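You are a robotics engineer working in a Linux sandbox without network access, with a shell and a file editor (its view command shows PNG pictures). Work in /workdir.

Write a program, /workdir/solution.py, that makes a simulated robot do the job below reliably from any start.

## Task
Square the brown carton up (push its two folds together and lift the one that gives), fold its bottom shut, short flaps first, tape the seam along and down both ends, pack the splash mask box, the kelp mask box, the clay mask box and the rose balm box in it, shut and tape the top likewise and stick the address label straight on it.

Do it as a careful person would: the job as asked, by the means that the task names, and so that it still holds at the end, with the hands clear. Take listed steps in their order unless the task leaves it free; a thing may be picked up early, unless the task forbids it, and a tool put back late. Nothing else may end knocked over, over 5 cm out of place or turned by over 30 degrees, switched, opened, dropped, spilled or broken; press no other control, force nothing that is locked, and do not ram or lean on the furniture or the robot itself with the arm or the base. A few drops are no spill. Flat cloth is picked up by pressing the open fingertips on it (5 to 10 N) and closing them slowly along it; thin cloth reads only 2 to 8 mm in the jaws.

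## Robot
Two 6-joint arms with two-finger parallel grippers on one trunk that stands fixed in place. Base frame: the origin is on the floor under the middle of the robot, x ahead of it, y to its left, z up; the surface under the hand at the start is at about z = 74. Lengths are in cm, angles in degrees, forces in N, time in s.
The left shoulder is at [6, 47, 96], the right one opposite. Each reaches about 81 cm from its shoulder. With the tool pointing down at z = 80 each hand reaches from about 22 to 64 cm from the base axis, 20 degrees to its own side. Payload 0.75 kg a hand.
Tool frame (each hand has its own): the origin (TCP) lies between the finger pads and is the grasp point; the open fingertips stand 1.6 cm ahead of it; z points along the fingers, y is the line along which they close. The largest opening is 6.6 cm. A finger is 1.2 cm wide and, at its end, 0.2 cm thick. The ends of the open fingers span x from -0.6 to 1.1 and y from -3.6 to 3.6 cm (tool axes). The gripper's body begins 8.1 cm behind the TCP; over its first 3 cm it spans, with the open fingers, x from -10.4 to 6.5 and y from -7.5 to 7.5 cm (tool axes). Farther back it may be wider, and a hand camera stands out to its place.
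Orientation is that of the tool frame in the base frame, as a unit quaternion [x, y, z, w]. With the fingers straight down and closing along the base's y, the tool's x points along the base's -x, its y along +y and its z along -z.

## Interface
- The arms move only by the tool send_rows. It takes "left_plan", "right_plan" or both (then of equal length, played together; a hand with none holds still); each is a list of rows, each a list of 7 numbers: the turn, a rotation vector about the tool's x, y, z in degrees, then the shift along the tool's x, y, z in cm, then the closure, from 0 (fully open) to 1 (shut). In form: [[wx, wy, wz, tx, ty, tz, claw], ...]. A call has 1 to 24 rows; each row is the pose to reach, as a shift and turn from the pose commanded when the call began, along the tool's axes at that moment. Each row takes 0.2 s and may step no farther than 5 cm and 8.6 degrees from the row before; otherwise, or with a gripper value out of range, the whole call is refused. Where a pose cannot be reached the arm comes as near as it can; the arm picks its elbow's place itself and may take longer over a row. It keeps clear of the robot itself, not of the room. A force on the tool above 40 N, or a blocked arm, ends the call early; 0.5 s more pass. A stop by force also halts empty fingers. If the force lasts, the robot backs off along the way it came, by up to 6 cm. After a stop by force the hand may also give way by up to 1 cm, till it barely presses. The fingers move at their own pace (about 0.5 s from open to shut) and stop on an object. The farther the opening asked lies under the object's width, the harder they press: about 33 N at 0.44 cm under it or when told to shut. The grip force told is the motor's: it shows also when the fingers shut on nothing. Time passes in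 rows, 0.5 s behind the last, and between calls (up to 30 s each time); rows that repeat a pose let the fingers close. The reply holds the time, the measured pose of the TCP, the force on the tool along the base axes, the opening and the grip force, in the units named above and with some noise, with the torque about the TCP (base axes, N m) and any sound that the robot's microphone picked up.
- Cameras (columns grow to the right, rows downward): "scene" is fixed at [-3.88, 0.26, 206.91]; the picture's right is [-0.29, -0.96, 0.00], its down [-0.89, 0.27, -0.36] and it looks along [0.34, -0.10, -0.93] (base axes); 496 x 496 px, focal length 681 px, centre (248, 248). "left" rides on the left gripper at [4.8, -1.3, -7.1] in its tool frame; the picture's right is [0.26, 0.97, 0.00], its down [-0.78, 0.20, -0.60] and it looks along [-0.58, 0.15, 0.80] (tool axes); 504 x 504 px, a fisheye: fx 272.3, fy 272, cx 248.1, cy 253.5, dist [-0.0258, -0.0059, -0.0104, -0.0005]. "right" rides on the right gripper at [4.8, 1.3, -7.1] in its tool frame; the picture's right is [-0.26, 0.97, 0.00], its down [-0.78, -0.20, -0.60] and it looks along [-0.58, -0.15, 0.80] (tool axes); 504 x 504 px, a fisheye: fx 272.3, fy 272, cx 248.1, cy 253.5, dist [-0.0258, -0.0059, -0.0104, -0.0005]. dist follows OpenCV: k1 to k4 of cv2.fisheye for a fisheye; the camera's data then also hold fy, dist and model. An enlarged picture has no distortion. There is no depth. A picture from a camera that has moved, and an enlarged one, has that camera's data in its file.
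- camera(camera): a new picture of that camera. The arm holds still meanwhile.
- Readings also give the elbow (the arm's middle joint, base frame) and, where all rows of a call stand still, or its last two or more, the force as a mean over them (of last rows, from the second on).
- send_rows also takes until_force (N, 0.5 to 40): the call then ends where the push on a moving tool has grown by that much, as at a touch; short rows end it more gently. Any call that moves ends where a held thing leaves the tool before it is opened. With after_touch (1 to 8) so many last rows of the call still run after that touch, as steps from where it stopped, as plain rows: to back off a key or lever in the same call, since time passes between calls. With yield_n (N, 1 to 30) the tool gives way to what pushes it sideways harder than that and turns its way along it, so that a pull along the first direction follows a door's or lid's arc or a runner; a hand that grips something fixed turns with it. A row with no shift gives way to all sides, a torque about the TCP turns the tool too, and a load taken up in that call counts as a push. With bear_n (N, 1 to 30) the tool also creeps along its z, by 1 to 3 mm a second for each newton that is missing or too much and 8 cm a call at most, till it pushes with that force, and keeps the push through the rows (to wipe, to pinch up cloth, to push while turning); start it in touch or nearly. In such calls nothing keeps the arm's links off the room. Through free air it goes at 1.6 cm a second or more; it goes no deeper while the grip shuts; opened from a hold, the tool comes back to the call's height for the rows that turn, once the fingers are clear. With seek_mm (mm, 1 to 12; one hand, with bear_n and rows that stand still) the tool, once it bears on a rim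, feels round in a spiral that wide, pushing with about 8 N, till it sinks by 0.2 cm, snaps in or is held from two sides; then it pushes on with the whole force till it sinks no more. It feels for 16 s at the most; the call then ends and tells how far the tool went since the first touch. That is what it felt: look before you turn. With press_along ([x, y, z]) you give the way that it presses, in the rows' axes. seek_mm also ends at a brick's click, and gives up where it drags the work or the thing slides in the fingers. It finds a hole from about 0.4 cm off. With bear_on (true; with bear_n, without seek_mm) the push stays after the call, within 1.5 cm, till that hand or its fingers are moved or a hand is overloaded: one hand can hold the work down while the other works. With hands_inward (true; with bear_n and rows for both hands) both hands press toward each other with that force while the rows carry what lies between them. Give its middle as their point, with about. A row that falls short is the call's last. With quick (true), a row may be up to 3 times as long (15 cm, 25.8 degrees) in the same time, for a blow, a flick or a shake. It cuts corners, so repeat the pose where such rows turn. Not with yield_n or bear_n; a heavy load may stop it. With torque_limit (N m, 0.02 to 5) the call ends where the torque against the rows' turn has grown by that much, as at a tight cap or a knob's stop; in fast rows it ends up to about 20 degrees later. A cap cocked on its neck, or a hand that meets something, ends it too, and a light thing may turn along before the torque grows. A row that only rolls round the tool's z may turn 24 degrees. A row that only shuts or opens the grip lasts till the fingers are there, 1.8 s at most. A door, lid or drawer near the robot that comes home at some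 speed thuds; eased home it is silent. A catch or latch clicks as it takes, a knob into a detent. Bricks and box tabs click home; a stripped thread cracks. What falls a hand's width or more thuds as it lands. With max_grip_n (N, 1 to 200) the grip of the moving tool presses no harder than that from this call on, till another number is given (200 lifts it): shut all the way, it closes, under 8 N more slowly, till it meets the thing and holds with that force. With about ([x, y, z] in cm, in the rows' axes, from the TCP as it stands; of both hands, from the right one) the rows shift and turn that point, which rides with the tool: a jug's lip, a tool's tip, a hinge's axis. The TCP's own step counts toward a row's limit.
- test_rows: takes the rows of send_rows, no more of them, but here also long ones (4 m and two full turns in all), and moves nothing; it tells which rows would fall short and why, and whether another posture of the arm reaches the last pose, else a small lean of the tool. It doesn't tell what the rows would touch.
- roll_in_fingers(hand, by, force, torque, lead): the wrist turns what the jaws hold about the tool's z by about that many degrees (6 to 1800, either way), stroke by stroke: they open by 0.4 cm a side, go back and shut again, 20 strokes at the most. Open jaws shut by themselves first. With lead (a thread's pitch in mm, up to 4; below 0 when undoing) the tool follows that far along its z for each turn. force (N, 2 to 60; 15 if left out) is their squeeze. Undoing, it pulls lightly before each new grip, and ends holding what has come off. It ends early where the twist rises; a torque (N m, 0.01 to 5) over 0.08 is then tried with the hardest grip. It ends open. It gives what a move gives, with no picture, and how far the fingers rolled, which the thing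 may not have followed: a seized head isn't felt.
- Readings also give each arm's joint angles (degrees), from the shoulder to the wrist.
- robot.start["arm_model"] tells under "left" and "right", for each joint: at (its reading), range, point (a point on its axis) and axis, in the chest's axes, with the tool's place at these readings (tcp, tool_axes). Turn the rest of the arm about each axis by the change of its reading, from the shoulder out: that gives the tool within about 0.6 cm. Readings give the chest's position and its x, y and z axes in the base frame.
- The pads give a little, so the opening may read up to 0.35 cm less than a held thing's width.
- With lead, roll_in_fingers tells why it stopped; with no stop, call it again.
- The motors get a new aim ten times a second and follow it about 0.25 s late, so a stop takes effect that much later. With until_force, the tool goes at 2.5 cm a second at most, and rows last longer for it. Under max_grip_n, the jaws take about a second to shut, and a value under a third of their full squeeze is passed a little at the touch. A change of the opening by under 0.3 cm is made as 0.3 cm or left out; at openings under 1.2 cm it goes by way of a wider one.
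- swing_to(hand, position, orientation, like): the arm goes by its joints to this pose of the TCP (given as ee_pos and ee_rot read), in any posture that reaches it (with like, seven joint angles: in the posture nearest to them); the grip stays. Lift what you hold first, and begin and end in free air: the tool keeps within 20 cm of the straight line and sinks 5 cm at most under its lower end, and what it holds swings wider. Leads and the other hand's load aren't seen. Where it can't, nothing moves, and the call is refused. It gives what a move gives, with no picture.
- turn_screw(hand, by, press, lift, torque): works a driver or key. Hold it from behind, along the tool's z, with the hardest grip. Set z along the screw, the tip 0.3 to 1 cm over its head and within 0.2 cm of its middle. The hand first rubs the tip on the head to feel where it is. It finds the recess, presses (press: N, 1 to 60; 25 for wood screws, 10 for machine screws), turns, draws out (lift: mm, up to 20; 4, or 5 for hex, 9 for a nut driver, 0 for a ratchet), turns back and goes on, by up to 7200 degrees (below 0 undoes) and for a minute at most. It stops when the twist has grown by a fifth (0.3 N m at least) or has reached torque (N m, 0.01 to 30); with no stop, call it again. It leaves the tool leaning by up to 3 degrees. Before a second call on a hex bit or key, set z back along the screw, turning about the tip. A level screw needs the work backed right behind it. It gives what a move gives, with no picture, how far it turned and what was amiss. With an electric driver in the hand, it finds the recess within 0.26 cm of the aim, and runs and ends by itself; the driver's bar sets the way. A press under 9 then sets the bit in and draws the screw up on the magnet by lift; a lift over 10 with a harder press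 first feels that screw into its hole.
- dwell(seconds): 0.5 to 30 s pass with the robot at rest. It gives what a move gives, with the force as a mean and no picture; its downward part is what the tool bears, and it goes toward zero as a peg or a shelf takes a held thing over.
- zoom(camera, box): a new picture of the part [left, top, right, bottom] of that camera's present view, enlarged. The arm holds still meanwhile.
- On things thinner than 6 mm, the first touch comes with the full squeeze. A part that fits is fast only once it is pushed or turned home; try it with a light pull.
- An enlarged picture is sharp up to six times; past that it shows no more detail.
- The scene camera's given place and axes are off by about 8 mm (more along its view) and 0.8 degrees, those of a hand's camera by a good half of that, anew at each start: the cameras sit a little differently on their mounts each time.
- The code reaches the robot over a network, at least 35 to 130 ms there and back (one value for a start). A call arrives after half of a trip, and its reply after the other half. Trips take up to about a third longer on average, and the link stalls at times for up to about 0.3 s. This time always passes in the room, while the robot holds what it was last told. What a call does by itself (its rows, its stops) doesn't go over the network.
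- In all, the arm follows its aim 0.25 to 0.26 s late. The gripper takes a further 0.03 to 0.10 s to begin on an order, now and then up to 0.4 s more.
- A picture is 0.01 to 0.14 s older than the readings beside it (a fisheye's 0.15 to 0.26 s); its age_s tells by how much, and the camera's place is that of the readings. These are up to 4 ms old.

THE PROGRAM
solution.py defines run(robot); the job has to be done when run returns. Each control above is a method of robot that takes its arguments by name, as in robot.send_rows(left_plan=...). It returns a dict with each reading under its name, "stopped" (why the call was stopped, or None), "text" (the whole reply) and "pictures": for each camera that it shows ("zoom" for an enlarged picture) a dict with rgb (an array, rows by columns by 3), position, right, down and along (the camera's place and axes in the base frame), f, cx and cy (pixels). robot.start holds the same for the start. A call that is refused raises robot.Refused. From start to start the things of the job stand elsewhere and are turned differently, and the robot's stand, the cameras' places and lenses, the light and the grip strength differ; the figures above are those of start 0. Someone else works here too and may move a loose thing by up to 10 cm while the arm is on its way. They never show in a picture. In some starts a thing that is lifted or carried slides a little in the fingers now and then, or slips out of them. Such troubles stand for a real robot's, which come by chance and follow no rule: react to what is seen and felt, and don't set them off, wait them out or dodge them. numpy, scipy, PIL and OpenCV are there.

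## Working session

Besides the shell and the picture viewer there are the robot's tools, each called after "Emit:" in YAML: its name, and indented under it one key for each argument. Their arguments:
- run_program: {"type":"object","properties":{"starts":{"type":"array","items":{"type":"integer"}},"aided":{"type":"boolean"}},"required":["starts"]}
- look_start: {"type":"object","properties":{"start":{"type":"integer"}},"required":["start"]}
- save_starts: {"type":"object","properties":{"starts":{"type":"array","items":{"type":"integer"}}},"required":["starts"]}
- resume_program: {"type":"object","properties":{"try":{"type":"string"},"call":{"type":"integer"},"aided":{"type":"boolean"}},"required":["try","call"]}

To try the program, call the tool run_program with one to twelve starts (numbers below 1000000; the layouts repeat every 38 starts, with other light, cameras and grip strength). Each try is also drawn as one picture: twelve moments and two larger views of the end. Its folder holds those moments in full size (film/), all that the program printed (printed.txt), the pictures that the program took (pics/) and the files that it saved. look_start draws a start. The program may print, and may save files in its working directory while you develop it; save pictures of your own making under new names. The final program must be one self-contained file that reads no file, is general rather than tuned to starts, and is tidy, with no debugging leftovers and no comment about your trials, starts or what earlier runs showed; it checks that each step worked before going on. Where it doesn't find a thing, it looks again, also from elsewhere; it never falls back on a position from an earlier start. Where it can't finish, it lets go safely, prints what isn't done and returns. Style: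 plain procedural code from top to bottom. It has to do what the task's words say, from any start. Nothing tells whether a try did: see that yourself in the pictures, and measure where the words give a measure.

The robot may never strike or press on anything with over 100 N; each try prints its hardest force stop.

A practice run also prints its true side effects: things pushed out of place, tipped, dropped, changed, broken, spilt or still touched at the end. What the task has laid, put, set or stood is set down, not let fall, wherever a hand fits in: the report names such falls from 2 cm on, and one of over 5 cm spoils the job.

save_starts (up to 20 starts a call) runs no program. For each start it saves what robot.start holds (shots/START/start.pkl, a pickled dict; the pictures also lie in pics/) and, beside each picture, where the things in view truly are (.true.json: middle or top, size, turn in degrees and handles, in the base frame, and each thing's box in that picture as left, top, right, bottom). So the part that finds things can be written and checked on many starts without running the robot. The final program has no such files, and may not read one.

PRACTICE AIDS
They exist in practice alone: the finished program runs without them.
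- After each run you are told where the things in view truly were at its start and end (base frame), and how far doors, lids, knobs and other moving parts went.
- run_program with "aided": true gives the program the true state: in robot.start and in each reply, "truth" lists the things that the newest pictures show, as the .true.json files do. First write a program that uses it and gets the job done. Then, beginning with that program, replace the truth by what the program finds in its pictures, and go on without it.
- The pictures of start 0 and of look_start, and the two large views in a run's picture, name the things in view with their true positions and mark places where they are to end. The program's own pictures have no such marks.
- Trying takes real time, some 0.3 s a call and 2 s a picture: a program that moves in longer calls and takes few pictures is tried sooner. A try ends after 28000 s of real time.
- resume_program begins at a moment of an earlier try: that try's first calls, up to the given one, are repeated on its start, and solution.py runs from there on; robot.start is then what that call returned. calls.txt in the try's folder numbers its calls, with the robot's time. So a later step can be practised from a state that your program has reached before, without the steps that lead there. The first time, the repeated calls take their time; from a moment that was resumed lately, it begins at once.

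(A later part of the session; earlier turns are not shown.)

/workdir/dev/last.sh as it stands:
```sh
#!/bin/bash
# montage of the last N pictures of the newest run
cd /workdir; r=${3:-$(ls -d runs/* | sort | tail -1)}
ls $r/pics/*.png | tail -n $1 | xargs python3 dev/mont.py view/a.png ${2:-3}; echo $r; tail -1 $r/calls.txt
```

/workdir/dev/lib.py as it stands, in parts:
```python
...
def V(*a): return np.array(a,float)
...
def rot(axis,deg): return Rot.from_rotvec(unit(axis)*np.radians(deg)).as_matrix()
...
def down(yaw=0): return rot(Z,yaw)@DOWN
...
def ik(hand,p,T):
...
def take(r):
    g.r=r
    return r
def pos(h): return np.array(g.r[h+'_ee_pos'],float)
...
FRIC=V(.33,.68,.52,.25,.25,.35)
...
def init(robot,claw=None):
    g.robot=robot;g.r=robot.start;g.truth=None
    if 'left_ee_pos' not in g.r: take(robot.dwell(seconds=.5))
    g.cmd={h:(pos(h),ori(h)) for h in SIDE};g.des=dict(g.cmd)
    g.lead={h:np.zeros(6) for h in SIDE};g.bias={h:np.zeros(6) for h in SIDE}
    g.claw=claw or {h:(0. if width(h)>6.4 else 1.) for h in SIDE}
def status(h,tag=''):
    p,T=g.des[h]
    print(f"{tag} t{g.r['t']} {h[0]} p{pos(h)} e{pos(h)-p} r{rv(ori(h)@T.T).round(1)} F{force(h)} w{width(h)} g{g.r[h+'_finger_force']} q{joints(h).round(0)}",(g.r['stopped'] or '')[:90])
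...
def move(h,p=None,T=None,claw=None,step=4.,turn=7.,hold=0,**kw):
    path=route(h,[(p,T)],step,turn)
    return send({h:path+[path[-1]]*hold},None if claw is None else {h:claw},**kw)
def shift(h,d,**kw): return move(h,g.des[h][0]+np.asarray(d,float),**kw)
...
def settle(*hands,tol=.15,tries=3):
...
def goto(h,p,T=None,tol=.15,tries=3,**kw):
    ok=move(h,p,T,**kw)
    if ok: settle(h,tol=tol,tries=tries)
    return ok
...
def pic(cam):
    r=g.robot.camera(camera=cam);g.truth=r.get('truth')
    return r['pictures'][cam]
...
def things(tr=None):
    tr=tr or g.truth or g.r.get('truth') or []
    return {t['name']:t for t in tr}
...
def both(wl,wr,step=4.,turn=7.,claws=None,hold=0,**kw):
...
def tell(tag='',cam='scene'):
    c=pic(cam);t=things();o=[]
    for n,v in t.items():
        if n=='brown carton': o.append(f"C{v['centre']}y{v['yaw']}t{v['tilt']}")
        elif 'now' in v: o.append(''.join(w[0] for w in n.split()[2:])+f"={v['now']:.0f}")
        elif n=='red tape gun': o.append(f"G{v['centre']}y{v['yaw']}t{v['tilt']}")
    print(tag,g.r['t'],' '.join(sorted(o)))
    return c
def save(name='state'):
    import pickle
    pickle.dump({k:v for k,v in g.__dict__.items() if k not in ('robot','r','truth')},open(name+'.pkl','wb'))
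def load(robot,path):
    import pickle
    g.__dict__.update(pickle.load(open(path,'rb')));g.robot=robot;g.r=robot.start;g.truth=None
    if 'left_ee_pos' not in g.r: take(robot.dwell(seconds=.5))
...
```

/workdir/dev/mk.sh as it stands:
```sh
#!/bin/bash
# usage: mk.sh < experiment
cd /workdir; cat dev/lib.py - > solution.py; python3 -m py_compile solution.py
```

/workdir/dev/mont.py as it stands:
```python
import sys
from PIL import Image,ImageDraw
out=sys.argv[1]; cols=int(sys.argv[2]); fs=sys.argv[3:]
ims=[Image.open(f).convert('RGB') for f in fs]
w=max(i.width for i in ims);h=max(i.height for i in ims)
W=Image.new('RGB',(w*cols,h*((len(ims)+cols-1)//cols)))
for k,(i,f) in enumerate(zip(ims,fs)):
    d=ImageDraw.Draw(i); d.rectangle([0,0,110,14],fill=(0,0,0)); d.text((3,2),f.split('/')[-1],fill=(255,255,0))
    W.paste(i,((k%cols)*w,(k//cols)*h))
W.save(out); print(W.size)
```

Emit:
run_program:
  starts: [17]
  aided: true

```text
start 17: the program ran to its end; ended at 46 s after 54 calls; force stops 2, the hardest at 40 N; side effects: none; picture: runs/013_start17/film.png
truly, at the start (base frame, cm): brown carton middle [41.2, -8.3, 74.2], turned -90.0 degrees; splash mask box middle [35.7, 9.8, 76.3], turned 0.0 degrees; brown carton inside top [36.2, -8.3, 81.8], turned -90.0 degrees; kelp mask box middle [58.6, 9.8, 75.8], turned -82.0 degrees; clay mask box middle [42.7, 16.5, 76.3], turned -96.0 degrees; rose balm box middle [41.0, 25.3, 75.6], turned -36.0 degrees; address label middle [52.7, 22.8, 81.5], turned -90.0 degrees; brown carton back wall middle [41.2, -23.2, 75.1], turned to 178.0 degrees (shut 90.0, open 0.0); brown carton back bottom flap middle [31.8, -23.2, 75.1], turned to 0.0 degrees (shut 90.0, open 0.0); brown carton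 front bottom flap middle [31.8, -8.3, 74.2], turned to 0.0 degrees (shut 90.0, open 0.0); brown carton back top flap middle [50.6, -23.2, 75.1], turned to 0.0 degrees (shut 90.0, open 0.0); brown carton left wall middle [41.2, -4.7, 74.8], turned to 2.0 degrees (shut 90.0, open 0.0); brown carton left bottom flap middle [32.2, -4.7, 74.8], turned to 0.0 degrees (shut 90.0, open 0.0); brown carton front top flap middle [50.6, -8.3, 74.2], turned to 0.0 degrees (shut 90.0, open 0.0); brown carton left top flap middle [50.2, -4.7, 74.8], turned to 0.0 degrees (shut 90.0, open 0.0); label feeder middle [55.3, 22.7, 77.7], turned -90.0 degrees
truly, at the end (base frame, cm): splash mask box middle [35.7, 9.8, 76.3], turned 0.0 degrees; brown carton inside top [38.9, -8.1, 81.8], turned -92.0 degrees; kelp mask box middle [58.6, 9.8, 75.8], turned -82.0 degrees; clay mask box middle [42.7, 16.5, 76.3], turned -96.0 degrees; rose balm box middle [41.0, 25.3, 75.6], turned -36.0 degrees; address label middle [52.7, 22.8, 81.5], turned -90.0 degrees; brown carton left wall middle [44.0, -4.8, 74.8], turned to 2.0 degrees (shut 90.0, open 0.0); red tape gun middle [43.6, -49.4, 76.9], turned 10.0 degrees; brown carton left bottom flap middle [35.0, -4.4, 74.8], turned to 0.4 degrees (shut 90.0, open 0.0); brown carton back wall middle [43.2, -23.3, 75.1], turned to 178.0 degrees (shut 90.0, open 0.0); brown carton left top flap middle [53.0, -5.2, 74.8], turned to 0.0 degrees (shut 90.0, open 0.0); brown carton front bottom flap middle [34.5, -7.9, 74.2], turned to 0.0 degrees (shut 90.0, open 0.0); brown carton back top flap middle [52.6, -23.7, 75.1], turned to 0.0 degrees (shut 90.0, open 0.0); brown carton back bottom flap middle [33.9, -22.9, 75.1], turned to 0.0 degrees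 (shut 90.0, open 0.0); brown carton front top flap middle [53.2, -8.7, 74.2], turned to 0.0 degrees (shut 90.0, open 0.0); label feeder middle [55.3, 22.7, 77.7], turned -90.0 degrees
truly, parts that move: brown carton back wall turns from 90 (shut) to 0 (open) degrees: 178 at the start, 178 to 178 on the way, 178 at the end; brown carton back bottom flap turns from 90 (shut) to 0 (open) degrees: 0 at the start, 0 to 0 on the way, 0 at the end; brown carton front bottom flap turns from 90 (shut) to 0 (open) degrees: 0 at the start, 0 to 0.1 on the way, 0 at the end; brown carton back top flap turns from 90 (shut) to 0 (open) degrees: 0 at the start, 0 to 0 on the way, 0 at the end; brown carton left wall turns from 90 (shut) to 0 (open) degrees: 2 at the start, 2 to 2 on the way, 2 at the end; brown carton left bottom flap turns from 90 (shut) to 0 (open) degrees: 0 at the start, -0.5 to 0.4 on the way, 0.4 at the end; brown carton front top flap turns from 90 (shut) to 0 (open) degrees: 0 at the start, 0 to 0 on the way, 0 at the end; brown carton left top flap turns from 90 (shut) to 0 (open) degrees: 0 at the start, 0 to 0 on the way, 0 at the end
 144.] 
 25.9 G[43.6, -49.4, 76.9]y10.0t0 bbf=0 btf=0 bw=178 fbf=0 ftf=0 lbf=-0 ltf=0 lw=2
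 t27.4 r p[ 41.88 -33.86  75.88] e[0. 0. 0.] r[-2.8  0.5 -2.9] F[ 0.4 -0.9  0.8] w6.59 g0.1 q[ 33.  39. 100. -27.  64. 142.] stopped in row 3 (left hand): the force on the tool passed its limit at 40 N (the readings
 t27.4 l p[40.97  3.55 76.02] e[0. 0. 0.] r[3.6 1.5 0.9] F[ 0.7 -2.7  5.6] w6.53 g0.0 q[ 52.  62.  45.  -3.  79. 144.] stopped in row 3 (left hand): the force on the tool passed its limit at 40 N (the readings
 27.4 G[43.6, -49.4, 76.9]y10.0t0 bbf=0 btf=0 bw=178 fbf=0 ftf=0 lbf=-0 ltf=0 lw=2
 t28.6 r p[ 41.76 -33.81  77.32] e[-0.12  0.05 -0.06] r[-2.5  0.9 -3. ] F[ 1.3  1.2 -2.2] w6.59 g0.1 q[ 33.  37. 100. -26.  65. 141.] 
 28.6 G[43.6, -49.4, 76.9]y10.0t0 bbf=0 btf=0 bw=178 fbf=0 ftf=0 lbf=-0 ltf=0 lw=2
 t37.0 l p[40.51  4.08 75.85] e[0.01 0.18 0.55] r[-0.3 -0.2  0.2] F[-1.7  3.   6. ] w6.56 g0.0 q[ 52.  56.  57.  -2.  68. 143.] 
 t37.0 r p[ 41.36 -36.23  75.72] e[ 0.36 -0.03  0.22] r[ 0.1 -1.  -0.3] F[-1.9  0.4  4.7] w6.56 g0.1 q[ 21.  29. 114. -12.  40. 121.] 
 t39.7 r p[ 41.58 -34.93  75.78] e[ 0.58 -2.03 -0.04] r[-0.8  0.2 -2.9] F[ -4.7 -10.1  10.8] w6.53 g0.1 q[ 23.  30. 111. -12.  43. 124.] 
 t39.7 l p[40.72  2.84 76.09] e[0.22 0.14 0.24] r[0.2 0.1 0.4] F[-2.7  4.4  2.3] w6.59 g0.0 q[ 52.  59.  50.  -2.  73. 143.] 
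 39.7 G[43.6, -49.4, 76.9]y10.0t0 bbf=0 btf=0 bw=178 fbf=0 ftf=0 lbf=-0 ltf=0 lw=2
 t40.9 r p[ 41.66 -34.86  75.81] e[ 0.66 -3.26 -0.01] r[-1.9  0.9 -3. ] F[-10.3 -17.2  17.3] w6.45 g0.1 q[ 23.  31. 110. -12.  45. 125.] 
 t40.9 l p[41.2   2.78 76.07] e[0.7  0.78 0.22] r[0.9 0.3 0.6] F[-4.9 11.6  5.2] w6.59 g0.1 q[ 52.  61.  47.  -2.  75. 143.] 
 40.9 G[43.6, -49.4, 76.9]y10.0t0 bbf=0 btf=0 bw=178 fbf=0 ftf=0 lbf=0 ltf=0 lw=2
 t42.5 r p[ 41.67 -34.82  75.88] e[0. 0. 0.] r[-3.4  2.2 -4. ] F[-4.3 -0.4  7.5] w6.51 g0.0 q[ 24.  32. 109. -12.  48. 126.] stopped in row 3 (right hand): the force on the tool passed its limit at 40 N (the reading
 t42.5 l p[41.88  2.93 75.92] e[0. 0. 0.] r[2.  0.5 0.7] F[ 1.5 -0.5  2. ] w6.59 g0.1 q[ 52.  63.  43.  -3.  78. 143.] stopped in row 3 (right hand): the force on the tool passed its limit at 40 N (the reading
 42.5 G[43.6, -49.4, 76.9]y10.0t0 bbf=0 btf=0 bw=178 fbf=0 ftf=0 lbf=0 ltf=0 lw=2
 t43.8 r p[ 41.84 -34.86  76.95] e[ 0.17 -0.04 -0.43] r[-3.6  1.8 -3.4] F[ 0.7  0.5 -1.6] w6.59 g0.1 q[ 24.  30. 109. -13.  49. 126.] 
 43.8 G[43.6, -49.4, 76.9]y10.0t0 bbf=0 btf=0 bw=178 fbf=0 ftf=0 lbf=0 ltf=0 lw=2
```

```bash
cd /workdir && cut -c1-130 $(ls -d runs/* | tail -1)/printed.txt | head -26
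```

```text
 t7.5 l p[40.27  3.82 75.84] e[-0.23 -0.08  0.54] r[-0.  -0.2 -0.3] F[-4.3  4.2  5.7] w6.56 g0.0 q[ 52.  56.  57.  -2.  69. 143.] 
 t7.5 r p[ 40.95 -36.09  75.76] e[-0.05  0.11  0.26] r[-0.2 -0.2 -0.3] F[-7.1 -0.3 16.7] w6.45 g0.1 q[ 26.  31. 111. -22.  48. 133
 t10.2 r p[ 41.36 -34.56  75.81] e[ 0.36 -1.66 -0.05] r[-0.9  0.3 -2.3] F[-4.7 -9.9 10.3] w6.56 g0.1 q[ 28.  33. 108. -21.  51. 13
 t10.2 l p[40.47  2.93 76.35] e[-0.03  0.23  0.51] r[ 0.3 -0.1  0.1] F[-3.3  6.6  1.8] w6.59 g0.1 q[ 53.  58.  52.  -2.  72. 143.]
 10.2 C[41.3, -7.9, 74.2]y-90.0t0 G[43.6, -49.4, 76.9]y10.0t0 bbf=0 btf=0 bw=178 fbf=0 ftf=0 lbf=0 ltf=0 lw=2
 t11.5 r p[ 41.44 -34.47  75.85] e[ 0.44 -2.87 -0.01] r[-2.1  0.9 -3.1] F[ -7.2 -16.6  12.3] w6.51 g0.1 q[ 28.  34. 106. -21.  53.
 t11.5 l p[40.91  2.96 76.37] e[0.41 0.96 0.53] r[ 0.6 -0.1  0.8] F[-2.3  8.8  2.2] w6.59 g0.1 q[ 52.  59.  50.  -2.  74. 144.] 
 11.5 C[41.6, -7.8, 74.2]y-91.0t0 G[43.6, -49.4, 76.9]y10.0t0 bbf=0 btf=0 bw=178 fbf=0 ftf=0 lbf=0 ltf=0 lw=2
 t12.7 r p[ 41.45 -34.39  75.87] e[ 0.45 -4.09  0.01] r[-2.9  1.4 -3.8] F[ -9.1 -22.1  12.9] w6.48 g0.0 q[ 28.  34. 105. -21.  55.
 t12.7 l p[41.64  2.89 76.36] e[1.14 1.59 0.52] r[ 1.1 -0.1  1.5] F[-3.2 14.1  5.3] w6.59 g0.0 q[ 52.  61.  46.  -3.  76. 144.] 
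 12.7 C[42.1, -7.8, 74.2]y-92.0t0 G[43.6, -49.4, 76.9]y10.0t0 bbf=0 btf=0 bw=178 fbf=0 ftf=0 lbf=0 ltf=0 lw=2
 t13.9 r p[ 41.64 -33.83  76.74] e[ 0.64 -3.53 -0.62] r[-2.4  1.  -3.2] F[ -0.3 -16.2  -2.3] w6.59 g0.0 q[ 29.  33. 105. -20.  56.
 13.9 C[42.4, -7.3, 74.4]y-92.0t1 G[43.6, -49.4, 76.9]y10.0t0 bbf=0 btf=0 bw=178 fbf=0 ftf=0 lbf=0 ltf=0 lw=2
 t22.0 l p[40.56  3.83 75.84] e[ 0.06 -0.07  0.54] r[-0.2 -0.   0.2] F[-4.6  5.8  8.3] w6.56 g0.1 q[ 52.  57.  56.  -2.  70. 143.]
 t22.0 r p[ 40.99 -36.1   75.74] e[-0.01  0.1   0.24] r[ 0.1 -0.3 -0.3] F[-5.6 -0.1  7.5] w6.51 g0.1 q[ 30.  35. 107. -29.  56. 14
 t24.7 r p[ 41.34 -33.89  75.82] e[ 0.34 -0.99 -0.02] r[-0.7 -0.3 -1.9] F[-0.9 -6.8  2. ] w6.59 g0.0 q[ 32.  37. 103. -27.  60. 14
 t24.7 l p[40.7   3.66 75.93] e[0.2  0.96 0.09] r[1.1 0.7 0.7] F[-7.  12.8  8.3] w6.56 g0.0 q[ 52.  59.  52.  -2.  73. 143.] 
 24.7 G[43.6, -49.4, 76.9]y10.0t0 bbf=0 btf=0 bw=178 fbf=0 ftf=0 lbf=0 ltf=0 lw=2
 t25.9 r p[ 41.65 -33.79  75.86] e[ 0.65 -2.19  0.02] r[-1.7  0.1 -2.5] F[ -2.1 -13.7   1.5] w6.59 g0.0 q[ 33.  38. 101. -27.  62.
 t25.9 l p[40.85  3.59 75.96] e[0.35 1.59 0.12] r[2.3 1.1 0.9] F[-14.7  23.2  14.2] w6.4 g0.0 q[ 52.  60.  49.  -2.  76. 144.] 
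 25.9 G[43.6, -49.4, 76.9]y10.0t0 bbf=0 btf=0 bw=178 fbf=0 ftf=0 lbf=-0 ltf=0 lw=2
 t27.4 r p[ 41.88 -33.86  75.88] e[0. 0. 0.] r[-2.8  0.5 -2.9] F[ 0.4 -0.9  0.8] w6.59 g0.1 q[ 33.  39. 100. -27.  64. 142.] stopp
 t27.4 l p[40.97  3.55 76.02] e[0. 0. 0.] r[3.6 1.5 0.9] F[ 0.7 -2.7  5.6] w6.53 g0.0 q[ 52.  62.  45.  -3.  79. 144.] stopped in 
 27.4 G[43.6, -49.4, 76.9]y10.0t0 bbf=0 btf=0 bw=178 fbf=0 ftf=0 lbf=-0 ltf=0 lw=2
 t28.6 r p[ 41.76 -33.81  77.32] e[-0.12  0.05 -0.06] r[-2.5  0.9 -3. ] F[ 1.3  1.2 -2.2] w6.59 g0.1 q[ 33.  37. 100. -26.  65. 14
 28.6 G[43.6, -49.4, 76.9]y10.0t0 bbf=0 btf=0 bw=178 fbf=0 ftf=0 lbf=-0 ltf=0 lw=2
```

```bash
cd /workdir
dev/mk.sh <<'E'
def run(robot):
    load(robot,'/workdir/runs/010_start17/state.pkl')
    shift('right',V(0,2.2,0),step=.5);status('right');status('left');tell()
    for i in range(3):
        take(robot.dwell(seconds=15));status('right');tell();print(things()['brown carton left wall']['now'])
    save()
E
```

```text
(no output)
```

Emit:
resume_program:
  try: "010_start17"
  call: 22
  aided: true

```text
start 17: the program ran to its end; ended at 67 s after 8 calls; force stops 0; side effects: order carton right is still touched; order carton left is still touched; order splash is still touched; picture: runs/014_start17/film.png
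truly, at the start (base frame, cm): brown carton middle [41.2, -8.3, 74.2], turned -90.0 degrees; splash mask box middle [35.7, 9.8, 76.3], turned 0.0 degrees; brown carton inside top [36.2, -8.3, 81.8], turned -90.0 degrees; kelp mask box middle [58.6, 9.8, 75.8], turned -82.0 degrees; clay mask box middle [42.7, 16.5, 76.3], turned -96.0 degrees; rose balm box middle [41.0, 25.3, 75.6], turned -36.0 degrees; address label middle [52.7, 22.8, 81.5], turned -90.0 degrees; brown carton back wall middle [41.2, -23.2, 75.1], turned to 178.0 degrees (shut 90.0, open 0.0); brown carton back bottom flap middle [31.8, -23.2, 75.1], turned to 0.0 degrees (shut 90.0, open 0.0); brown carton front bottom flap middle [31.8, -8.3, 74.2], turned to 0.0 degrees (shut 90.0, open 0.0); brown carton back top flap middle [50.6, -23.2, 75.1], turned to 0.0 degrees (shut 90.0, open 0.0); brown carton left wall middle [41.2, -4.7, 74.8], turned to 2.0 degrees (shut 90.0, open 0.0); brown carton left bottom flap middle [32.2, -4.7, 74.8], turned to 0.0 degrees (shut 90.0, open 0.0); brown carton front top flap middle [50.6, -8.3, 74.2], turned to 0.0 degrees (shut 90.0, open 0.0); brown carton left top flap middle [50.2, -4.7, 74.8], turned to 0.0 degrees (shut 90.0, open 0.0); label feeder middle [55.3, 22.7, 77.7], turned -90.0 degrees
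truly, at the end (base frame, cm): brown carton middle [42.3, -6.4, 76.4], turned -90.0 degrees; splash mask box middle [35.9, 10.7, 76.3], turned 4.0 degrees; brown carton inside top [37.3, -4.9, 83.9], turned -90.0 degrees; kelp mask box middle [58.6, 9.8, 75.8], turned -82.0 degrees; clay mask box middle [42.7, 16.5, 76.3], turned -96.0 degrees; rose balm box middle [41.0, 25.3, 75.6], turned -36.0 degrees; address label middle [52.7, 22.8, 81.5], turned -90.0 degrees; brown carton left wall middle [42.3, -2.8, 76.3], turned to 2.1 degrees (shut 90.0, open 0.0); brown carton right wall middle [42.4, -24.5, 80.4], turned to 2.1 degrees (shut 90.0, open 0.0); brown carton left top flap middle [51.3, -2.8, 76.3], turned to 0.0 degrees (shut 90.0, open 0.0); brown carton right top flap middle [51.4, -24.4, 80.3], turned to -0.0 degrees (shut 90.0, open 0.0); brown carton left bottom flap middle [33.3, -2.8, 76.4], turned to 0.0 degrees (shut 90.0, open 0.0); brown carton back wall middle [42.4, -20.9, 80.3], turned to 177.9 degrees (shut 90.0, open 0.0); brown carton right bottom flap middle [33.4, -24.5, 80.4], turned to -0.0 degrees (shut 90.0, open 0.0); brown carton front top flap middle [51.7, -6.3, 76.4], turned to 0.1 degrees (shut 90.0, open 0.0); brown carton back top flap middle [51.7, -20.8, 80.3], turned to 0.0 degrees (shut 90.0, open 0.0)
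truly, parts that move: brown carton back wall turns from 90 (shut) to 0 (open) degrees: 178 at the start, 177.9 to 178 on the way, 177.9 at the end; brown carton back bottom flap turns from 90 (shut) to 0 (open) degrees: 0 at the start, 0 to 0 on the way, 0 at the end; brown carton front bottom flap turns from 90 (shut) to 0 (open) degrees: 0 at the start, 0 to 0 on the way, 0 at the end; brown carton back top flap turns from 90 (shut) to 0 (open) degrees: 0 at the start, 0 to 0 on the way, 0 at the end; brown carton left wall turns from 90 (shut) to 0 (open) degrees: 2 at the start, 2 to 2.1 on the way, 2.1 at the end; brown carton left bottom flap turns from 90 (shut) to 0 (open) degrees: 0 at the start, 0 to 0 on the way, 0 at the end; brown carton front top flap turns from 90 (shut) to 0 (open) degrees: 0 at the start, 0 to 0.1 on the way, 0.1 at the end; brown carton left top flap turns from 90 (shut) to 0 (open) degrees: 0 at the start, 0 to 0 on the way, 0 at the end
 t20.2 r p[ 42.9  -33.41  82.92] e[ 1.9  -4.99 -0.44] r[-2.4 -1.5 -3.2] F[ -1.6 -25.7   4.6] w6.56 g0.0 q[ 11.  18. 116.  28.  43.  84.] 
 t20.2 l p[42.07  4.7  75.73] e[1.07 1.1  0.09] r[ 1.8 -1.2 -1.3] F[-3.5 13.  12. ] w6.56 g0.0 q[ 46.  49.  73.  12.  48. 128.] 
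 20.2 C[42.1, -6.6, 76.4]y-90.0t12 btf=0 bw=178 ftf=0 lbf=0 ltf=0 lw=2 rbf=-0 rtf=-0 rw=2
 t35.9 r p[ 43.08 -33.25  82.98] e[ 2.08 -4.83 -0.38] r[-2.4 -1.6 -2.9] F[ -0.8 -25.5   4.6] w6.56 g0.1 q[ 11.  19. 115.  28.  43.  84.] 
 35.9 C[42.2, -6.4, 76.4]y-90.0t12 btf=0 bw=178 ftf=0 lbf=0 ltf=0 lw=2 rbf=-0 rtf=-0 rw=2
2.1
 t51.5 r p[ 43.1  -33.2   82.96] e[ 2.1  -4.78 -0.4 ] r[-2.5 -1.5 -2.7] F[ -0.4 -25.2   5.2] w6.56 g0.1 q[ 11.  19. 115.  28.  43.  84.] 
 51.5 C[42.3, -6.4, 76.4]y-90.0t12 btf=0 bw=178 ftf=0 lbf=0 ltf=0 lw=2 rbf=-0 rtf=-0 rw=2
2.1
 t67.1 r p[ 43.08 -33.17  82.93] e[ 2.08 -4.75 -0.43] r[-2.5 -1.6 -2.6] F[ -0.8 -24.4   4.9] w6.59 g0.0 q[ 11.  19. 115.  28.  43.  84.] 
 67.1 C[42.3, -6.4, 76.4]y-90.0t12 btf=0 bw=178 ftf=0 lbf=0 ltf=0 lw=2 rbf=-0 rtf=-0 rw=2
2.1
```

```bash
cd /workdir && dev/mk.sh <<'E'
def run(robot):
    init(robot)
    TL=rot(X,-25)@down(90);TR=rot(X,35)@down(-90)
    both([(V(40,-6,90),TL),(V(40,-6,78),TL)],[(V(30,-37,90),TR),(V(30,-37,78),TR)],claws={'left':0,'right':1})
    settle('left','right')
    both([(V(40,-6,75.4),TL)],[(V(30,-37,75.1),TR)],step=1);status('left');status('right')
    zr=pos('right')[2]
    move('right',V(29.5,-33.6,zr),step=.5);status('right');tell();pic('right')
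    for a in (10,20,30,40):
        move('right',V(35.6-6.1*np.cos(np.radians(a)),-33.3,zr+6.1*np.sin(np.radians(a))),step=.5);status('right');tell()
    pic('right')
    shift('right',V(0,-4,0),step=1);tell();pic('right')
    save()
E
```

```text
(no output)
```

Emit:
run_program:
  starts: [17]
  aided: true

```text
start 17: the program ran to its end; ended at 17 s after 20 calls; force stops 1, the hardest at 40 N; side effects: order carton left is still touched; picture: runs/015_start17/film.png
truly, at the start (base frame, cm): brown carton middle [41.2, -8.3, 74.2], turned -90.0 degrees; splash mask box middle [35.7, 9.8, 76.3], turned 0.0 degrees; brown carton inside top [36.2, -8.3, 81.8], turned -90.0 degrees; kelp mask box middle [58.6, 9.8, 75.8], turned -82.0 degrees; clay mask box middle [42.7, 16.5, 76.3], turned -96.0 degrees; rose balm box middle [41.0, 25.3, 75.6], turned -36.0 degrees; address label middle [52.7, 22.8, 81.5], turned -90.0 degrees; brown carton back wall middle [41.2, -23.2, 75.1], turned to 178.0 degrees (shut 90.0, open 0.0); brown carton back bottom flap middle [31.8, -23.2, 75.1], turned to 0.0 degrees (shut 90.0, open 0.0); brown carton front bottom flap middle [31.8, -8.3, 74.2], turned to 0.0 degrees (shut 90.0, open 0.0); brown carton back top flap middle [50.6, -23.2, 75.1], turned to 0.0 degrees (shut 90.0, open 0.0); brown carton left wall middle [41.2, -4.7, 74.8], turned to 2.0 degrees (shut 90.0, open 0.0); brown carton left bottom flap middle [32.2, -4.7, 74.8], turned to 0.0 degrees (shut 90.0, open 0.0); brown carton front top flap middle [50.6, -8.3, 74.2], turned to 0.0 degrees (shut 90.0, open 0.0); brown carton left top flap middle [50.2, -4.7, 74.8], turned to 0.0 degrees (shut 90.0, open 0.0); label feeder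 middle [55.3, 22.7, 77.7], turned -90.0 degrees
truly, at the end (base frame, cm): brown carton middle [41.7, -8.2, 74.2], turned -93.0 degrees; splash mask box middle [35.7, 9.8, 76.3], turned 0.0 degrees; brown carton inside top [36.7, -7.9, 81.8], turned -93.0 degrees; kelp mask box middle [58.6, 9.8, 75.8], turned -82.0 degrees; clay mask box middle [42.7, 16.5, 76.3], turned -96.0 degrees; rose balm box middle [41.0, 25.3, 75.6], turned -36.0 degrees; address label middle [52.7, 22.8, 81.5], turned -90.0 degrees; brown carton left wall middle [41.9, -4.7, 74.8], turned to 2.0 degrees (shut 90.0, open 0.0); brown carton left bottom flap middle [32.9, -4.2, 74.8], turned to 0.0 degrees (shut 90.0, open 0.0); brown carton front bottom flap middle [32.3, -7.7, 74.2], turned to 0.0 degrees (shut 90.0, open 0.0); brown carton left top flap middle [50.9, -5.2, 74.8], turned to 0.0 degrees (shut 90.0, open 0.0); brown carton front top flap middle [51.1, -8.7, 74.2], turned to 0.1 degrees (shut 90.0, open 0.0); brown carton right bottom flap middle [31.7, -26.2, 74.4], turned to -0.0 degrees (shut 90.0, open 0.0); brown carton right wall middle [40.7, -26.7, 74.4], turned to 2.0 degrees (shut 90.0, open 0.0); brown carton back bottom flap middle [31.5, -22.6, 75.1], turned to 0.4 degrees (shut 90.0, open 0.0); red tape gun middle [43.5, -49.2, 76.9], turned 14.0 degrees
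truly, parts that move: brown carton back wall turns from 90 (shut) to 0 (open) degrees: 178 at the start, 178 to 178 on the way, 178 at the end; brown carton back bottom flap turns from 90 (shut) to 0 (open) degrees: 0 at the start, 0 to 0.4 on the way, 0.4 at the end; brown carton front bottom flap turns from 90 (shut) to 0 (open) degrees: 0 at the start, 0 to 0 on the way, 0 at the end; brown carton back top flap turns from 90 (shut) to 0 (open) degrees: 0 at the start, 0 to 0 on the way, 0 at the end; brown carton left wall turns from 90 (shut) to 0 (open) degrees: 2 at the start, 2 to 2 on the way, 2 at the end; brown carton left bottom flap turns from 90 (shut) to 0 (open) degrees: 0 at the start, 0 to 0 on the way, 0 at the end; brown carton front top flap turns from 90 (shut) to 0 (open) degrees: 0 at the start, 0 to 0.1 on the way, 0.1 at the end; brown carton left top flap turns from 90 (shut) to 0 (open) degrees: 0 at the start, 0 to 0 on the way, 0 at the end
 t7.8 l p[40.44 -6.27 76.78] e[ 0.44 -0.27  1.38] r[-0.9 -0.7  0.2] F[-4.   5.2  6.5] w6.56 g0.0 q[ 52.  58.  56.  21.  47. 131.] 
 t7.8 r p[ 30.12 -37.03  75.14] e[ 0.12 -0.03  0.04] r[-0.  -0.5 -0.3] F[-7.5 -7.  17.7] w0.0 g18.9 q[ -4.  24. 144.  71.  37.  19.] 
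 t9.5 r p[ 30.03 -35.91  75.19] e[0. 0. 0.] r[-0.4 -0.8 -1.4] F[0.4 2.  0.2] w0.0 g0.2 q[ -1.  24. 145.  76.  36.  18.] stopped in row 6 (right hand): the force on the tool passed its limit at 40 N (the reading
 9.5 C[41.5, -8.4, 74.2]y-92.0t0 G[43.5, -49.2, 76.9]y14.0t0 bbf=0 btf=0 bw=178 fbf=0 ftf=0 lbf=0 ltf=0 lw=2
 t11.4 r p[ 30.66 -34.48  76.34] e[ 1.07 -1.18  0.14] r[-0.8 -1.6 -3.3] F[ 0.7 -2.3 -1.5] w0.0 g0.3 q[  3.  21. 145.  78.  35.  22.] 
 11.4 C[41.7, -8.2, 74.2]y-93.0t0 bbf=0 bw=178 fbf=0 ftf=0 lbf=0 ltf=0 lw=2 rbf=-0 rw=2
 t12.6 r p[ 30.79 -34.05  77.48] e[ 0.92 -0.75  0.25] r[-0.4 -1.4 -2.4] F[ 0.3  0.8 -1.2] w0.0 g0.1 q[  4.  18. 144.  74.  36.  27.] 
 12.6 C[41.7, -8.2, 74.2]y-93.0t0 bbf=0 bw=178 fbf=0 ftf=0 lbf=0 ltf=0 lw=2 rbf=-0 rw=2
 t13.8 r p[ 31.35 -34.1   78.53] e[ 1.03 -0.8   0.34] r[-0.8 -2.  -2.4] F[-0.4  0.5 -1.8] w0.0 g0.1 q[  4.  16. 144.  70.  36.  31.] 
 13.8 C[41.7, -8.2, 74.2]y-93.0t0 bbf=0 bw=178 fbf=0 ftf=0 lbf=0 ltf=0 lw=2 rbf=-0 rw=2
 t15.0 r p[ 31.96 -34.15  79.4 ] e[ 1.03 -0.85  0.34] r[-0.3 -2.1 -2.6] F[-0.9  1.2 -1.2] w0.0 g0.1 q[  4.  15. 143.  68.  38.  35.] 
 15.0 C[41.7, -8.2, 74.2]y-93.0t0 bbf=0 bw=178 fbf=0 ftf=0 lbf=0 ltf=0 lw=2 rbf=-0 rw=2
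 16.5 C[41.7, -8.2, 74.2]y-93.0t0 G[43.5, -49.2, 76.9]y14.0t0 bbf=0 bw=178 fbf=0 ftf=0 lbf=0 ltf=0 lw=2 rw=2
```

```bash
cd /workdir && dev/mk.sh <<'E'
def run(robot):
    init(robot)
    TL=rot(X,-25)@down(90);TR=rot(Y,-10)@down(90)
    tip=lambda p,T:np.asarray(p)-T[:,2]*1.6
    print(ik('right',tip(V(27,-24,74.7),TR),TR))
    both([(V(40,-6,90),TL),(V(40,-6,78),TL)],[(V(27,-24,90),TR),(tip(V(27.3,-24,75.5),TR),TR)],claws={'left':0,'right':1})
    settle('left','right')
    move('left',V(40,-6,75.2),step=1);status('left')
    goto('right',tip(V(27.3,-24,74.5),TR),step=.5);status('right')
    move('right',tip(V(29.0,-24,74.5),TR),step=.5);status('right');tell();pic('right')
    for a in (10,20,30,40):
        move('right',tip(V(35.6-6.6*np.cos(np.radians(a)),-24,74.5+6.6*np.sin(np.radians(a))),TR),step=.5);status('right');tell()
    pic('right')
    shift('right',V(-3,0,0),step=1);tell();pic('right')
    save()
E
```

```text
(no output)
```

Emit:
run_program:
  starts: [17]
  aided: true

```text
start 17: the program ran to its end; ended at 18 s after 23 calls; force stops 0; side effects: order carton left is still touched; picture: runs/016_start17/film.png
truly, at the start (base frame, cm): brown carton middle [41.2, -8.3, 74.2], turned -90.0 degrees; splash mask box middle [35.7, 9.8, 76.3], turned 0.0 degrees; brown carton inside top [36.2, -8.3, 81.8], turned -90.0 degrees; kelp mask box middle [58.6, 9.8, 75.8], turned -82.0 degrees; clay mask box middle [42.7, 16.5, 76.3], turned -96.0 degrees; rose balm box middle [41.0, 25.3, 75.6], turned -36.0 degrees; address label middle [52.7, 22.8, 81.5], turned -90.0 degrees; brown carton back wall middle [41.2, -23.2, 75.1], turned to 178.0 degrees (shut 90.0, open 0.0); brown carton back bottom flap middle [31.8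, -23.2, 75.1], turned to 0.0 degrees (shut 90.0, open 0.0); brown carton front bottom flap middle [31.8, -8.3, 74.2], turned to 0.0 degrees (shut 90.0, open 0.0); brown carton back top flap middle [50.6, -23.2, 75.1], turned to 0.0 degrees (shut 90.0, open 0.0); brown carton left wall middle [41.2, -4.7, 74.8], turned to 2.0 degrees (shut 90.0, open 0.0); brown carton left bottom flap middle [32.2, -4.7, 74.8], turned to 0.0 degrees (shut 90.0, open 0.0); brown carton front top flap middle [50.6, -8.3, 74.2], turned to 0.0 degrees (shut 90.0, open 0.0); brown carton left top flap middle [50.2, -4.7, 74.8], turned to 0.0 degrees (shut 90.0, open 0.0); label feeder middle [55.3, 22.7, 77.7], turned -90.0 degrees
truly, at the end (base frame, cm): brown carton middle [42.1, -8.9, 74.2], turned -89.0 degrees; splash mask box middle [35.7, 9.8, 76.3], turned 0.0 degrees; brown carton inside top [37.1, -9.1, 81.8], turned -89.0 degrees; kelp mask box middle [58.6, 9.8, 75.8], turned -82.0 degrees; clay mask box middle [42.7, 16.5, 76.3], turned -96.0 degrees; rose balm box middle [41.0, 25.3, 75.6], turned -36.0 degrees; address label middle [52.7, 22.8, 81.5], turned -90.0 degrees; brown carton left wall middle [42.0, -5.4, 74.8], turned to 2.0 degrees (shut 90.0, open 0.0); brown carton back bottom flap middle [33.1, -24.2, 75.2], turned to -1.3 degrees (shut 90.0, open 0.0); brown carton left bottom flap middle [33.0, -5.7, 74.8], turned to 0.0 degrees (shut 90.0, open 0.0); brown carton front bottom flap middle [32.7, -9.2, 74.2], turned to 0.0 degrees (shut 90.0, open 0.0); brown carton left top flap middle [51.0, -5.2, 74.8], turned to 0.0 degrees (shut 90.0, open 0.0); brown carton front top flap middle [51.5, -8.7, 74.2], turned to 0.0 degrees (shut 90.0, open 0.0);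 brown carton back wall middle [42.5, -23.9, 75.1], turned to 178.0 degrees (shut 90.0, open 0.0); brown carton back top flap middle [51.8, -23.7, 75.1], turned to 0.0 degrees (shut 90.0, open 0.0); red tape gun middle [43.6, -49.4, 76.9], turned 10.0 degrees
truly, parts that move: brown carton back wall turns from 90 (shut) to 0 (open) degrees: 178 at the start, 178 to 178 on the way, 178 at the end; brown carton back bottom flap turns from 90 (shut) to 0 (open) degrees: 0 at the start, -1.3 to 0.6 on the way, -1.3 at the end; brown carton front bottom flap turns from 90 (shut) to 0 (open) degrees: 0 at the start, 0 to 0 on the way, 0 at the end; brown carton back top flap turns from 90 (shut) to 0 (open) degrees: 0 at the start, 0 to 0 on the way, 0 at the end; brown carton left wall turns from 90 (shut) to 0 (open) degrees: 2 at the start, 2 to 2 on the way, 2 at the end; brown carton left bottom flap turns from 90 (shut) to 0 (open) degrees: 0 at the start, 0 to 0 on the way, 0 at the end; brown carton front top flap turns from 90 (shut) to 0 (open) degrees: 0 at the start, 0 to 0 on the way, 0 at the end; brown carton left top flap turns from 90 (shut) to 0 (open) degrees: 0 at the start, 0 to 0 on the way, 0 at the end
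[array([ 53.13,  18.19, 134.57, -21.2 ,  22.59, -17.59]), array([ 53.13,  18.19, 134.57, 158.8 , -22.59, 162.41])]
 t7.6 l p[40.32 -6.77 76.76] e[ 0.32 -0.77  1.56] r[-1.5 -1.   0.1] F[-4.1  5.3  7.9] w6.56 g0.0 q[ 53.  59.  55.  21.  46. 131.] 
 t10.1 r p[ 27.03 -24.04  76.14] e[ 0.01 -0.04  0.06] r[-0.1  0.   0.1] F[ 1.4  0.8 -0.7] w0.0 g19.4 q[ 53.  19. 134. -21.  22. -18.] 
 t11.4 r p[ 28.26 -23.99  76.16] e[-0.46  0.01  0.08] r[-0.3  0.1  0.2] F[-7.  -2.9  8.8] w0.0 g19.1 q[ 51.  20. 132. -20.  24. -21.] 
 11.4 C[42.0, -8.9, 74.2]y-89.0t0 G[43.6, -49.4, 76.9]y10.0t0 bbf=1 btf=0 bw=178 fbf=0 ftf=0 lbf=0 ltf=0 lw=2
 t12.7 r p[ 28.92 -23.75  77.39] e[0.1  0.25 0.17] r[ 0.2  0.1 -0.1] F[-1.1 -0.4 -1.6] w0.0 g19.8 q[ 50.  18. 131. -18.  26. -24.] 
 12.7 C[42.1, -8.9, 74.2]y-89.0t0 G[43.6, -49.4, 76.9]y10.0t0 bbf=-1 btf=0 bw=178 fbf=0 ftf=0 lbf=0 ltf=0 lw=2
 t13.9 r p[ 29.24 -23.9   78.36] e[0.12 0.1  0.03] r[ 0.2  0.  -0.1] F[-0.6 -0.4 -1.8] w0.0 g19.1 q[ 49.  16. 131. -16.  27. -26.] 
 13.9 C[42.1, -8.9, 74.2]y-89.0t0 G[43.6, -49.4, 76.9]y10.0t0 bbf=-1 btf=0 bw=178 fbf=0 ftf=0 lbf=0 ltf=0 lw=2
 t15.1 r p[ 29.52 -23.87  79.49] e[-0.09  0.13  0.11] r[ 0.2  0.1 -0.1] F[-0.7 -0.4 -1.6] w0.0 g19.3 q[ 49.  14. 130. -15.  30. -28.] 
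 15.1 C[42.1, -8.9, 74.2]y-89.0t0 G[43.6, -49.4, 76.9]y10.0t0 bbf=-1 btf=0 bw=178 fbf=0 ftf=0 lbf=0 ltf=0 lw=2
 t16.3 r p[ 30.28 -23.89  80.47] e[0.01 0.11 0.15] r[ 0.2  0.1 -0.2] F[-0.7  0.7 -2.3] w0.0 g19.7 q[ 48.  13. 129. -14.  32. -31.] 
 16.3 C[42.1, -8.9, 74.2]y-89.0t0 G[43.6, -49.4, 76.9]y10.0t0 bbf=-1 btf=0 bw=178 fbf=0 ftf=0 lbf=0 ltf=0 lw=2
 17.6 C[42.1, -8.9, 74.2]y-89.0t0 G[43.6, -49.4, 76.9]y10.0t0 bbf=-1 btf=0 bw=178 fbf=0 ftf=0 lbf=0 ltf=0 lw=2
```

```bash
cd /workdir && dev/mk.sh <<'E'
def run(robot):
    init(robot)
    TL=rot(X,-25)@down(90);TR=rot(Y,-25)@down(90)
    tip=lambda p,T:np.asarray(p)-T[:,2]*1.6
    TR=rot(Z,35)@TR
    print(ik('right',tip(V(27,-18,74.7),TR),TR))
    both([(V(40,-6,90),TL),(V(40,-6,78),TL)],[(V(27,-18,90),TR),(tip(V(27,-18,75.8),TR),TR)],claws={'left':0,'right':1})
    settle('left','right')
    move('left',V(39,-5.2,74.2),step=1);status('left');tell()
    goto('right',tip(V(27,-18,74.6),TR),step=.5);status('right')
    move('right',tip(V(29.8,-18,74.6),TR),step=.5);status('right');tell();pic('right')
    for a in (10,20,30,40):
        move('right',tip(V(36.6-6.6*np.cos(np.radians(a)),-18,74.5+6.6*np.sin(np.radians(a))),TR),step=.5);status('right');tell()
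    pic('right')
    shift('right',V(-3,0,0),step=1);tell();pic('right')
    save()
E
```

```text
(no output)
```

Emit:
run_program:
  starts: [17]
  aided: true

```text
start 17: the program ran to its end; ended at 21 s after 25 calls; force stops 0; side effects: order carton left is still touched; picture: runs/017_start17/film.png
truly, at the start (base frame, cm): brown carton middle [41.2, -8.3, 74.2], turned -90.0 degrees; splash mask box middle [35.7, 9.8, 76.3], turned 0.0 degrees; brown carton inside top [36.2, -8.3, 81.8], turned -90.0 degrees; kelp mask box middle [58.6, 9.8, 75.8], turned -82.0 degrees; clay mask box middle [42.7, 16.5, 76.3], turned -96.0 degrees; rose balm box middle [41.0, 25.3, 75.6], turned -36.0 degrees; address label middle [52.7, 22.8, 81.5], turned -90.0 degrees; brown carton back wall middle [41.2, -23.2, 75.1], turned to 178.0 degrees (shut 90.0, open 0.0); brown carton back bottom flap middle [31.8, -23.2, 75.1], turned to 0.0 degrees (shut 90.0, open 0.0); brown carton front bottom flap middle [31.8, -8.3, 74.2], turned to 0.0 degrees (shut 90.0, open 0.0); brown carton back top flap middle [50.6, -23.2, 75.1], turned to 0.0 degrees (shut 90.0, open 0.0); brown carton left wall middle [41.2, -4.7, 74.8], turned to 2.0 degrees (shut 90.0, open 0.0); brown carton left bottom flap middle [32.2, -4.7, 74.8], turned to 0.0 degrees (shut 90.0, open 0.0); brown carton front top flap middle [50.6, -8.3, 74.2], turned to 0.0 degrees (shut 90.0, open 0.0); brown carton left top flap middle [50.2, -4.7, 74.8], turned to 0.0 degrees (shut 90.0, open 0.0); label feeder middle [55.3, 22.7, 77.7], turned -90.0 degrees
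truly, at the end (base frame, cm): brown carton middle [41.3, -8.5, 74.2], turned -90.0 degrees; splash mask box middle [35.7, 9.8, 76.3], turned 0.0 degrees; brown carton inside top [36.4, -8.5, 81.8], turned -90.0 degrees; kelp mask box middle [58.6, 9.8, 75.8], turned -82.0 degrees; clay mask box middle [42.7, 16.5, 76.3], turned -96.0 degrees; rose balm box middle [41.0, 25.3, 75.6], turned -36.0 degrees; address label middle [52.7, 22.8, 81.5], turned -90.0 degrees; brown carton left wall middle [41.3, -5.0, 74.8], turned to 2.0 degrees (shut 90.0, open 0.0); brown carton left bottom flap middle [32.3, -5.0, 74.8], turned to 0.0 degrees (shut 90.0, open 0.0); brown carton front bottom flap middle [31.9, -8.5, 74.2], turned to 0.0 degrees (shut 90.0, open 0.0); brown carton left top flap middle [50.3, -5.0, 74.8], turned to 0.0 degrees (shut 90.0, open 0.0); brown carton front top flap middle [50.7, -8.5, 74.2], turned to 0.1 degrees (shut 90.0, open 0.0); brown carton back bottom flap middle [31.9, -23.5, 75.1], turned to 0.0 degrees (shut 90.0, open 0.0); brown carton back wall middle [41.3, -23.5, 75.1], turned to 178.0 degrees (shut 90.0, open 0.0); brown carton back top flap middle [50.7, -23.5, 75.1], turned to 0.0 degrees (shut 90.0, open 0.0); label feeder middle [55.3, 22.7, 77.7], turned -90.0 degrees
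truly, parts that move: brown carton back wall turns from 90 (shut) to 0 (open) degrees: 178 at the start, 178 to 178 on the way, 178 at the end; brown carton back bottom flap turns from 90 (shut) to 0 (open) degrees: 0 at the start, 0 to 0 on the way, 0 at the end; brown carton front bottom flap turns from 90 (shut) to 0 (open) degrees: 0 at the start, 0 to 0 on the way, 0 at the end; brown carton back top flap turns from 90 (shut) to 0 (open) degrees: 0 at the start, 0 to 0 on the way, 0 at the end; brown carton left wall turns from 90 (shut) to 0 (open) degrees: 2 at the start, 2 to 2 on the way, 2 at the end; brown carton left bottom flap turns from 90 (shut) to 0 (open) degrees: 0 at the start, 0 to 0 on the way, 0 at the end; brown carton front top flap turns from 90 (shut) to 0 (open) degrees: 0 at the start, 0 to 0.1 on the way, 0.1 at the end; brown carton left top flap turns from 90 (shut) to 0 (open) degrees: 0 at the start, 0 to 0 on the way, 0 at the end
[array([ 60.36,  20.36, 137.46, -93.62,  10.45,  26.93]), array([  60.36,   20.36,  137.46,   86.38,  -10.45, -153.07])]
 t9.2 l p[39.7  -6.18 76.72] e[ 0.7  -0.98  2.52] r[-2.1 -1.4  0.1] F[-1.9  3.  15.7] w6.53 g0.1 q[ 53.  56.  60.  22.  43. 129.] 
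 9.2 C[41.3, -8.4, 74.2]y-90.0t0 bbf=0 btf=0 bw=178 fbf=0 ftf=0 lbf=0 ltf=0 lw=2
 t12.3 r p[ 26.29 -18.44  80.08] e[-0.16 -0.05  4.03] r[-0.2 -0.2  0. ] F[-0.7  0.8  1.6] w0.0 g19.0 q[ 61.  12. 138. -56.  13. -12.] 
 t14.2 r p[ 28.31 -18.14  80.34] e[-0.94  0.25  4.29] r[1.4 0.4 1.5] F[-1.2 -1.5  0.7] w0.0 g19.2 q[ 56.  13. 136. -46.  10. -26.] 
 14.2 C[41.3, -8.5, 74.2]y-90.0t0 bbf=0 btf=0 bw=178 fbf=0 ftf=0 lbf=0 ltf=0 lw=2
 t15.5 r p[ 29.15 -17.25  82.22] e[-0.4   1.14  5.12] r[ 3.7 -2.   1.9] F[ 1.1 -0.7 -1.6] w0.0 g19.3 q[ 56.  10. 135. -49.  10. -24.] 
 15.5 C[41.3, -8.5, 74.2]y-90.0t0 bbf=0 btf=0 bw=178 fbf=0 ftf=0 lbf=0 ltf=0 lw=2
 t16.8 r p[ 30.01 -16.45  83.9 ] e[0.17 1.94 5.69] r[ 5.6 -4.8  2.5] F[ 0.6 -0.3 -1.6] w0.0 g19.2 q[ 56.   9. 134. -56.  10. -18.] 
 16.8 C[41.3, -8.5, 74.2]y-90.0t0 bbf=0 btf=0 bw=178 fbf=0 ftf=0 lbf=0 ltf=0 lw=2
 t18.0 r p[ 31.03 -16.04  85.5 ] e[0.7  2.35 6.25] r[ 6.8 -7.3  2.2] F[0.1 0.6 0.5] w0.0 g19.2 q[ 56.   7. 133. -60.  11. -15.] 
 18.0 C[41.3, -8.5, 74.2]y-90.0t0 bbf=0 btf=0 bw=178 fbf=0 ftf=0 lbf=0 ltf=0 lw=2
 t19.3 r p[ 32.   -16.05  86.93] e[1.01 2.34 6.74] r[ 7.2 -9.3  2. ] F[ 0.  -0.5 -1.7] w0.0 g19.0 q[ 55.   6. 133. -59.  12. -16.] 
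 19.3 C[41.3, -8.5, 74.2]y-90.0t0 bbf=0 btf=0 bw=178 fbf=0 ftf=0 lbf=0 ltf=0 lw=2
 20.6 C[41.3, -8.5, 74.2]y-90.0t0 bbf=0 btf=0 bw=178 fbf=0 ftf=0 lbf=0 ltf=0 lw=2
```

```bash
cd /workdir && dev/mk.sh <<'E'
def run(robot):
    init(robot)
    TL=rot(X,-25)@down(90);TR=rot(Y,-15)@down(90)
    tip=lambda p,T:np.asarray(p)-T[:,2]*1.6
    y=-14
    both([(V(45,0,90),TL),(V(45,0,78),TL)],[(V(32,y,90),TR),(tip(V(32,y,75.8),TR),TR)],claws={'left':0,'right':1})
    settle('left','right')
    move('left',V(44,.8,74.2),step=1);status('left');tell()
    goto('right',tip(V(32,y,74.6),TR),step=.5);status('right')
    move('right',tip(V(34.8,y,74.6),TR),step=.5);status('right');tell();pic('right')
    for a in (10,20,30,40):
        move('right',tip(V(41.6-6.6*np.cos(np.radians(a)),y,74.5+6.6*np.sin(np.radians(a))),TR),step=.5);status('right');tell()
    pic('right')
    shift('right',V(-3,0,0),step=1);tell();pic('right')
    save()
E
```

```text
(no output)
```

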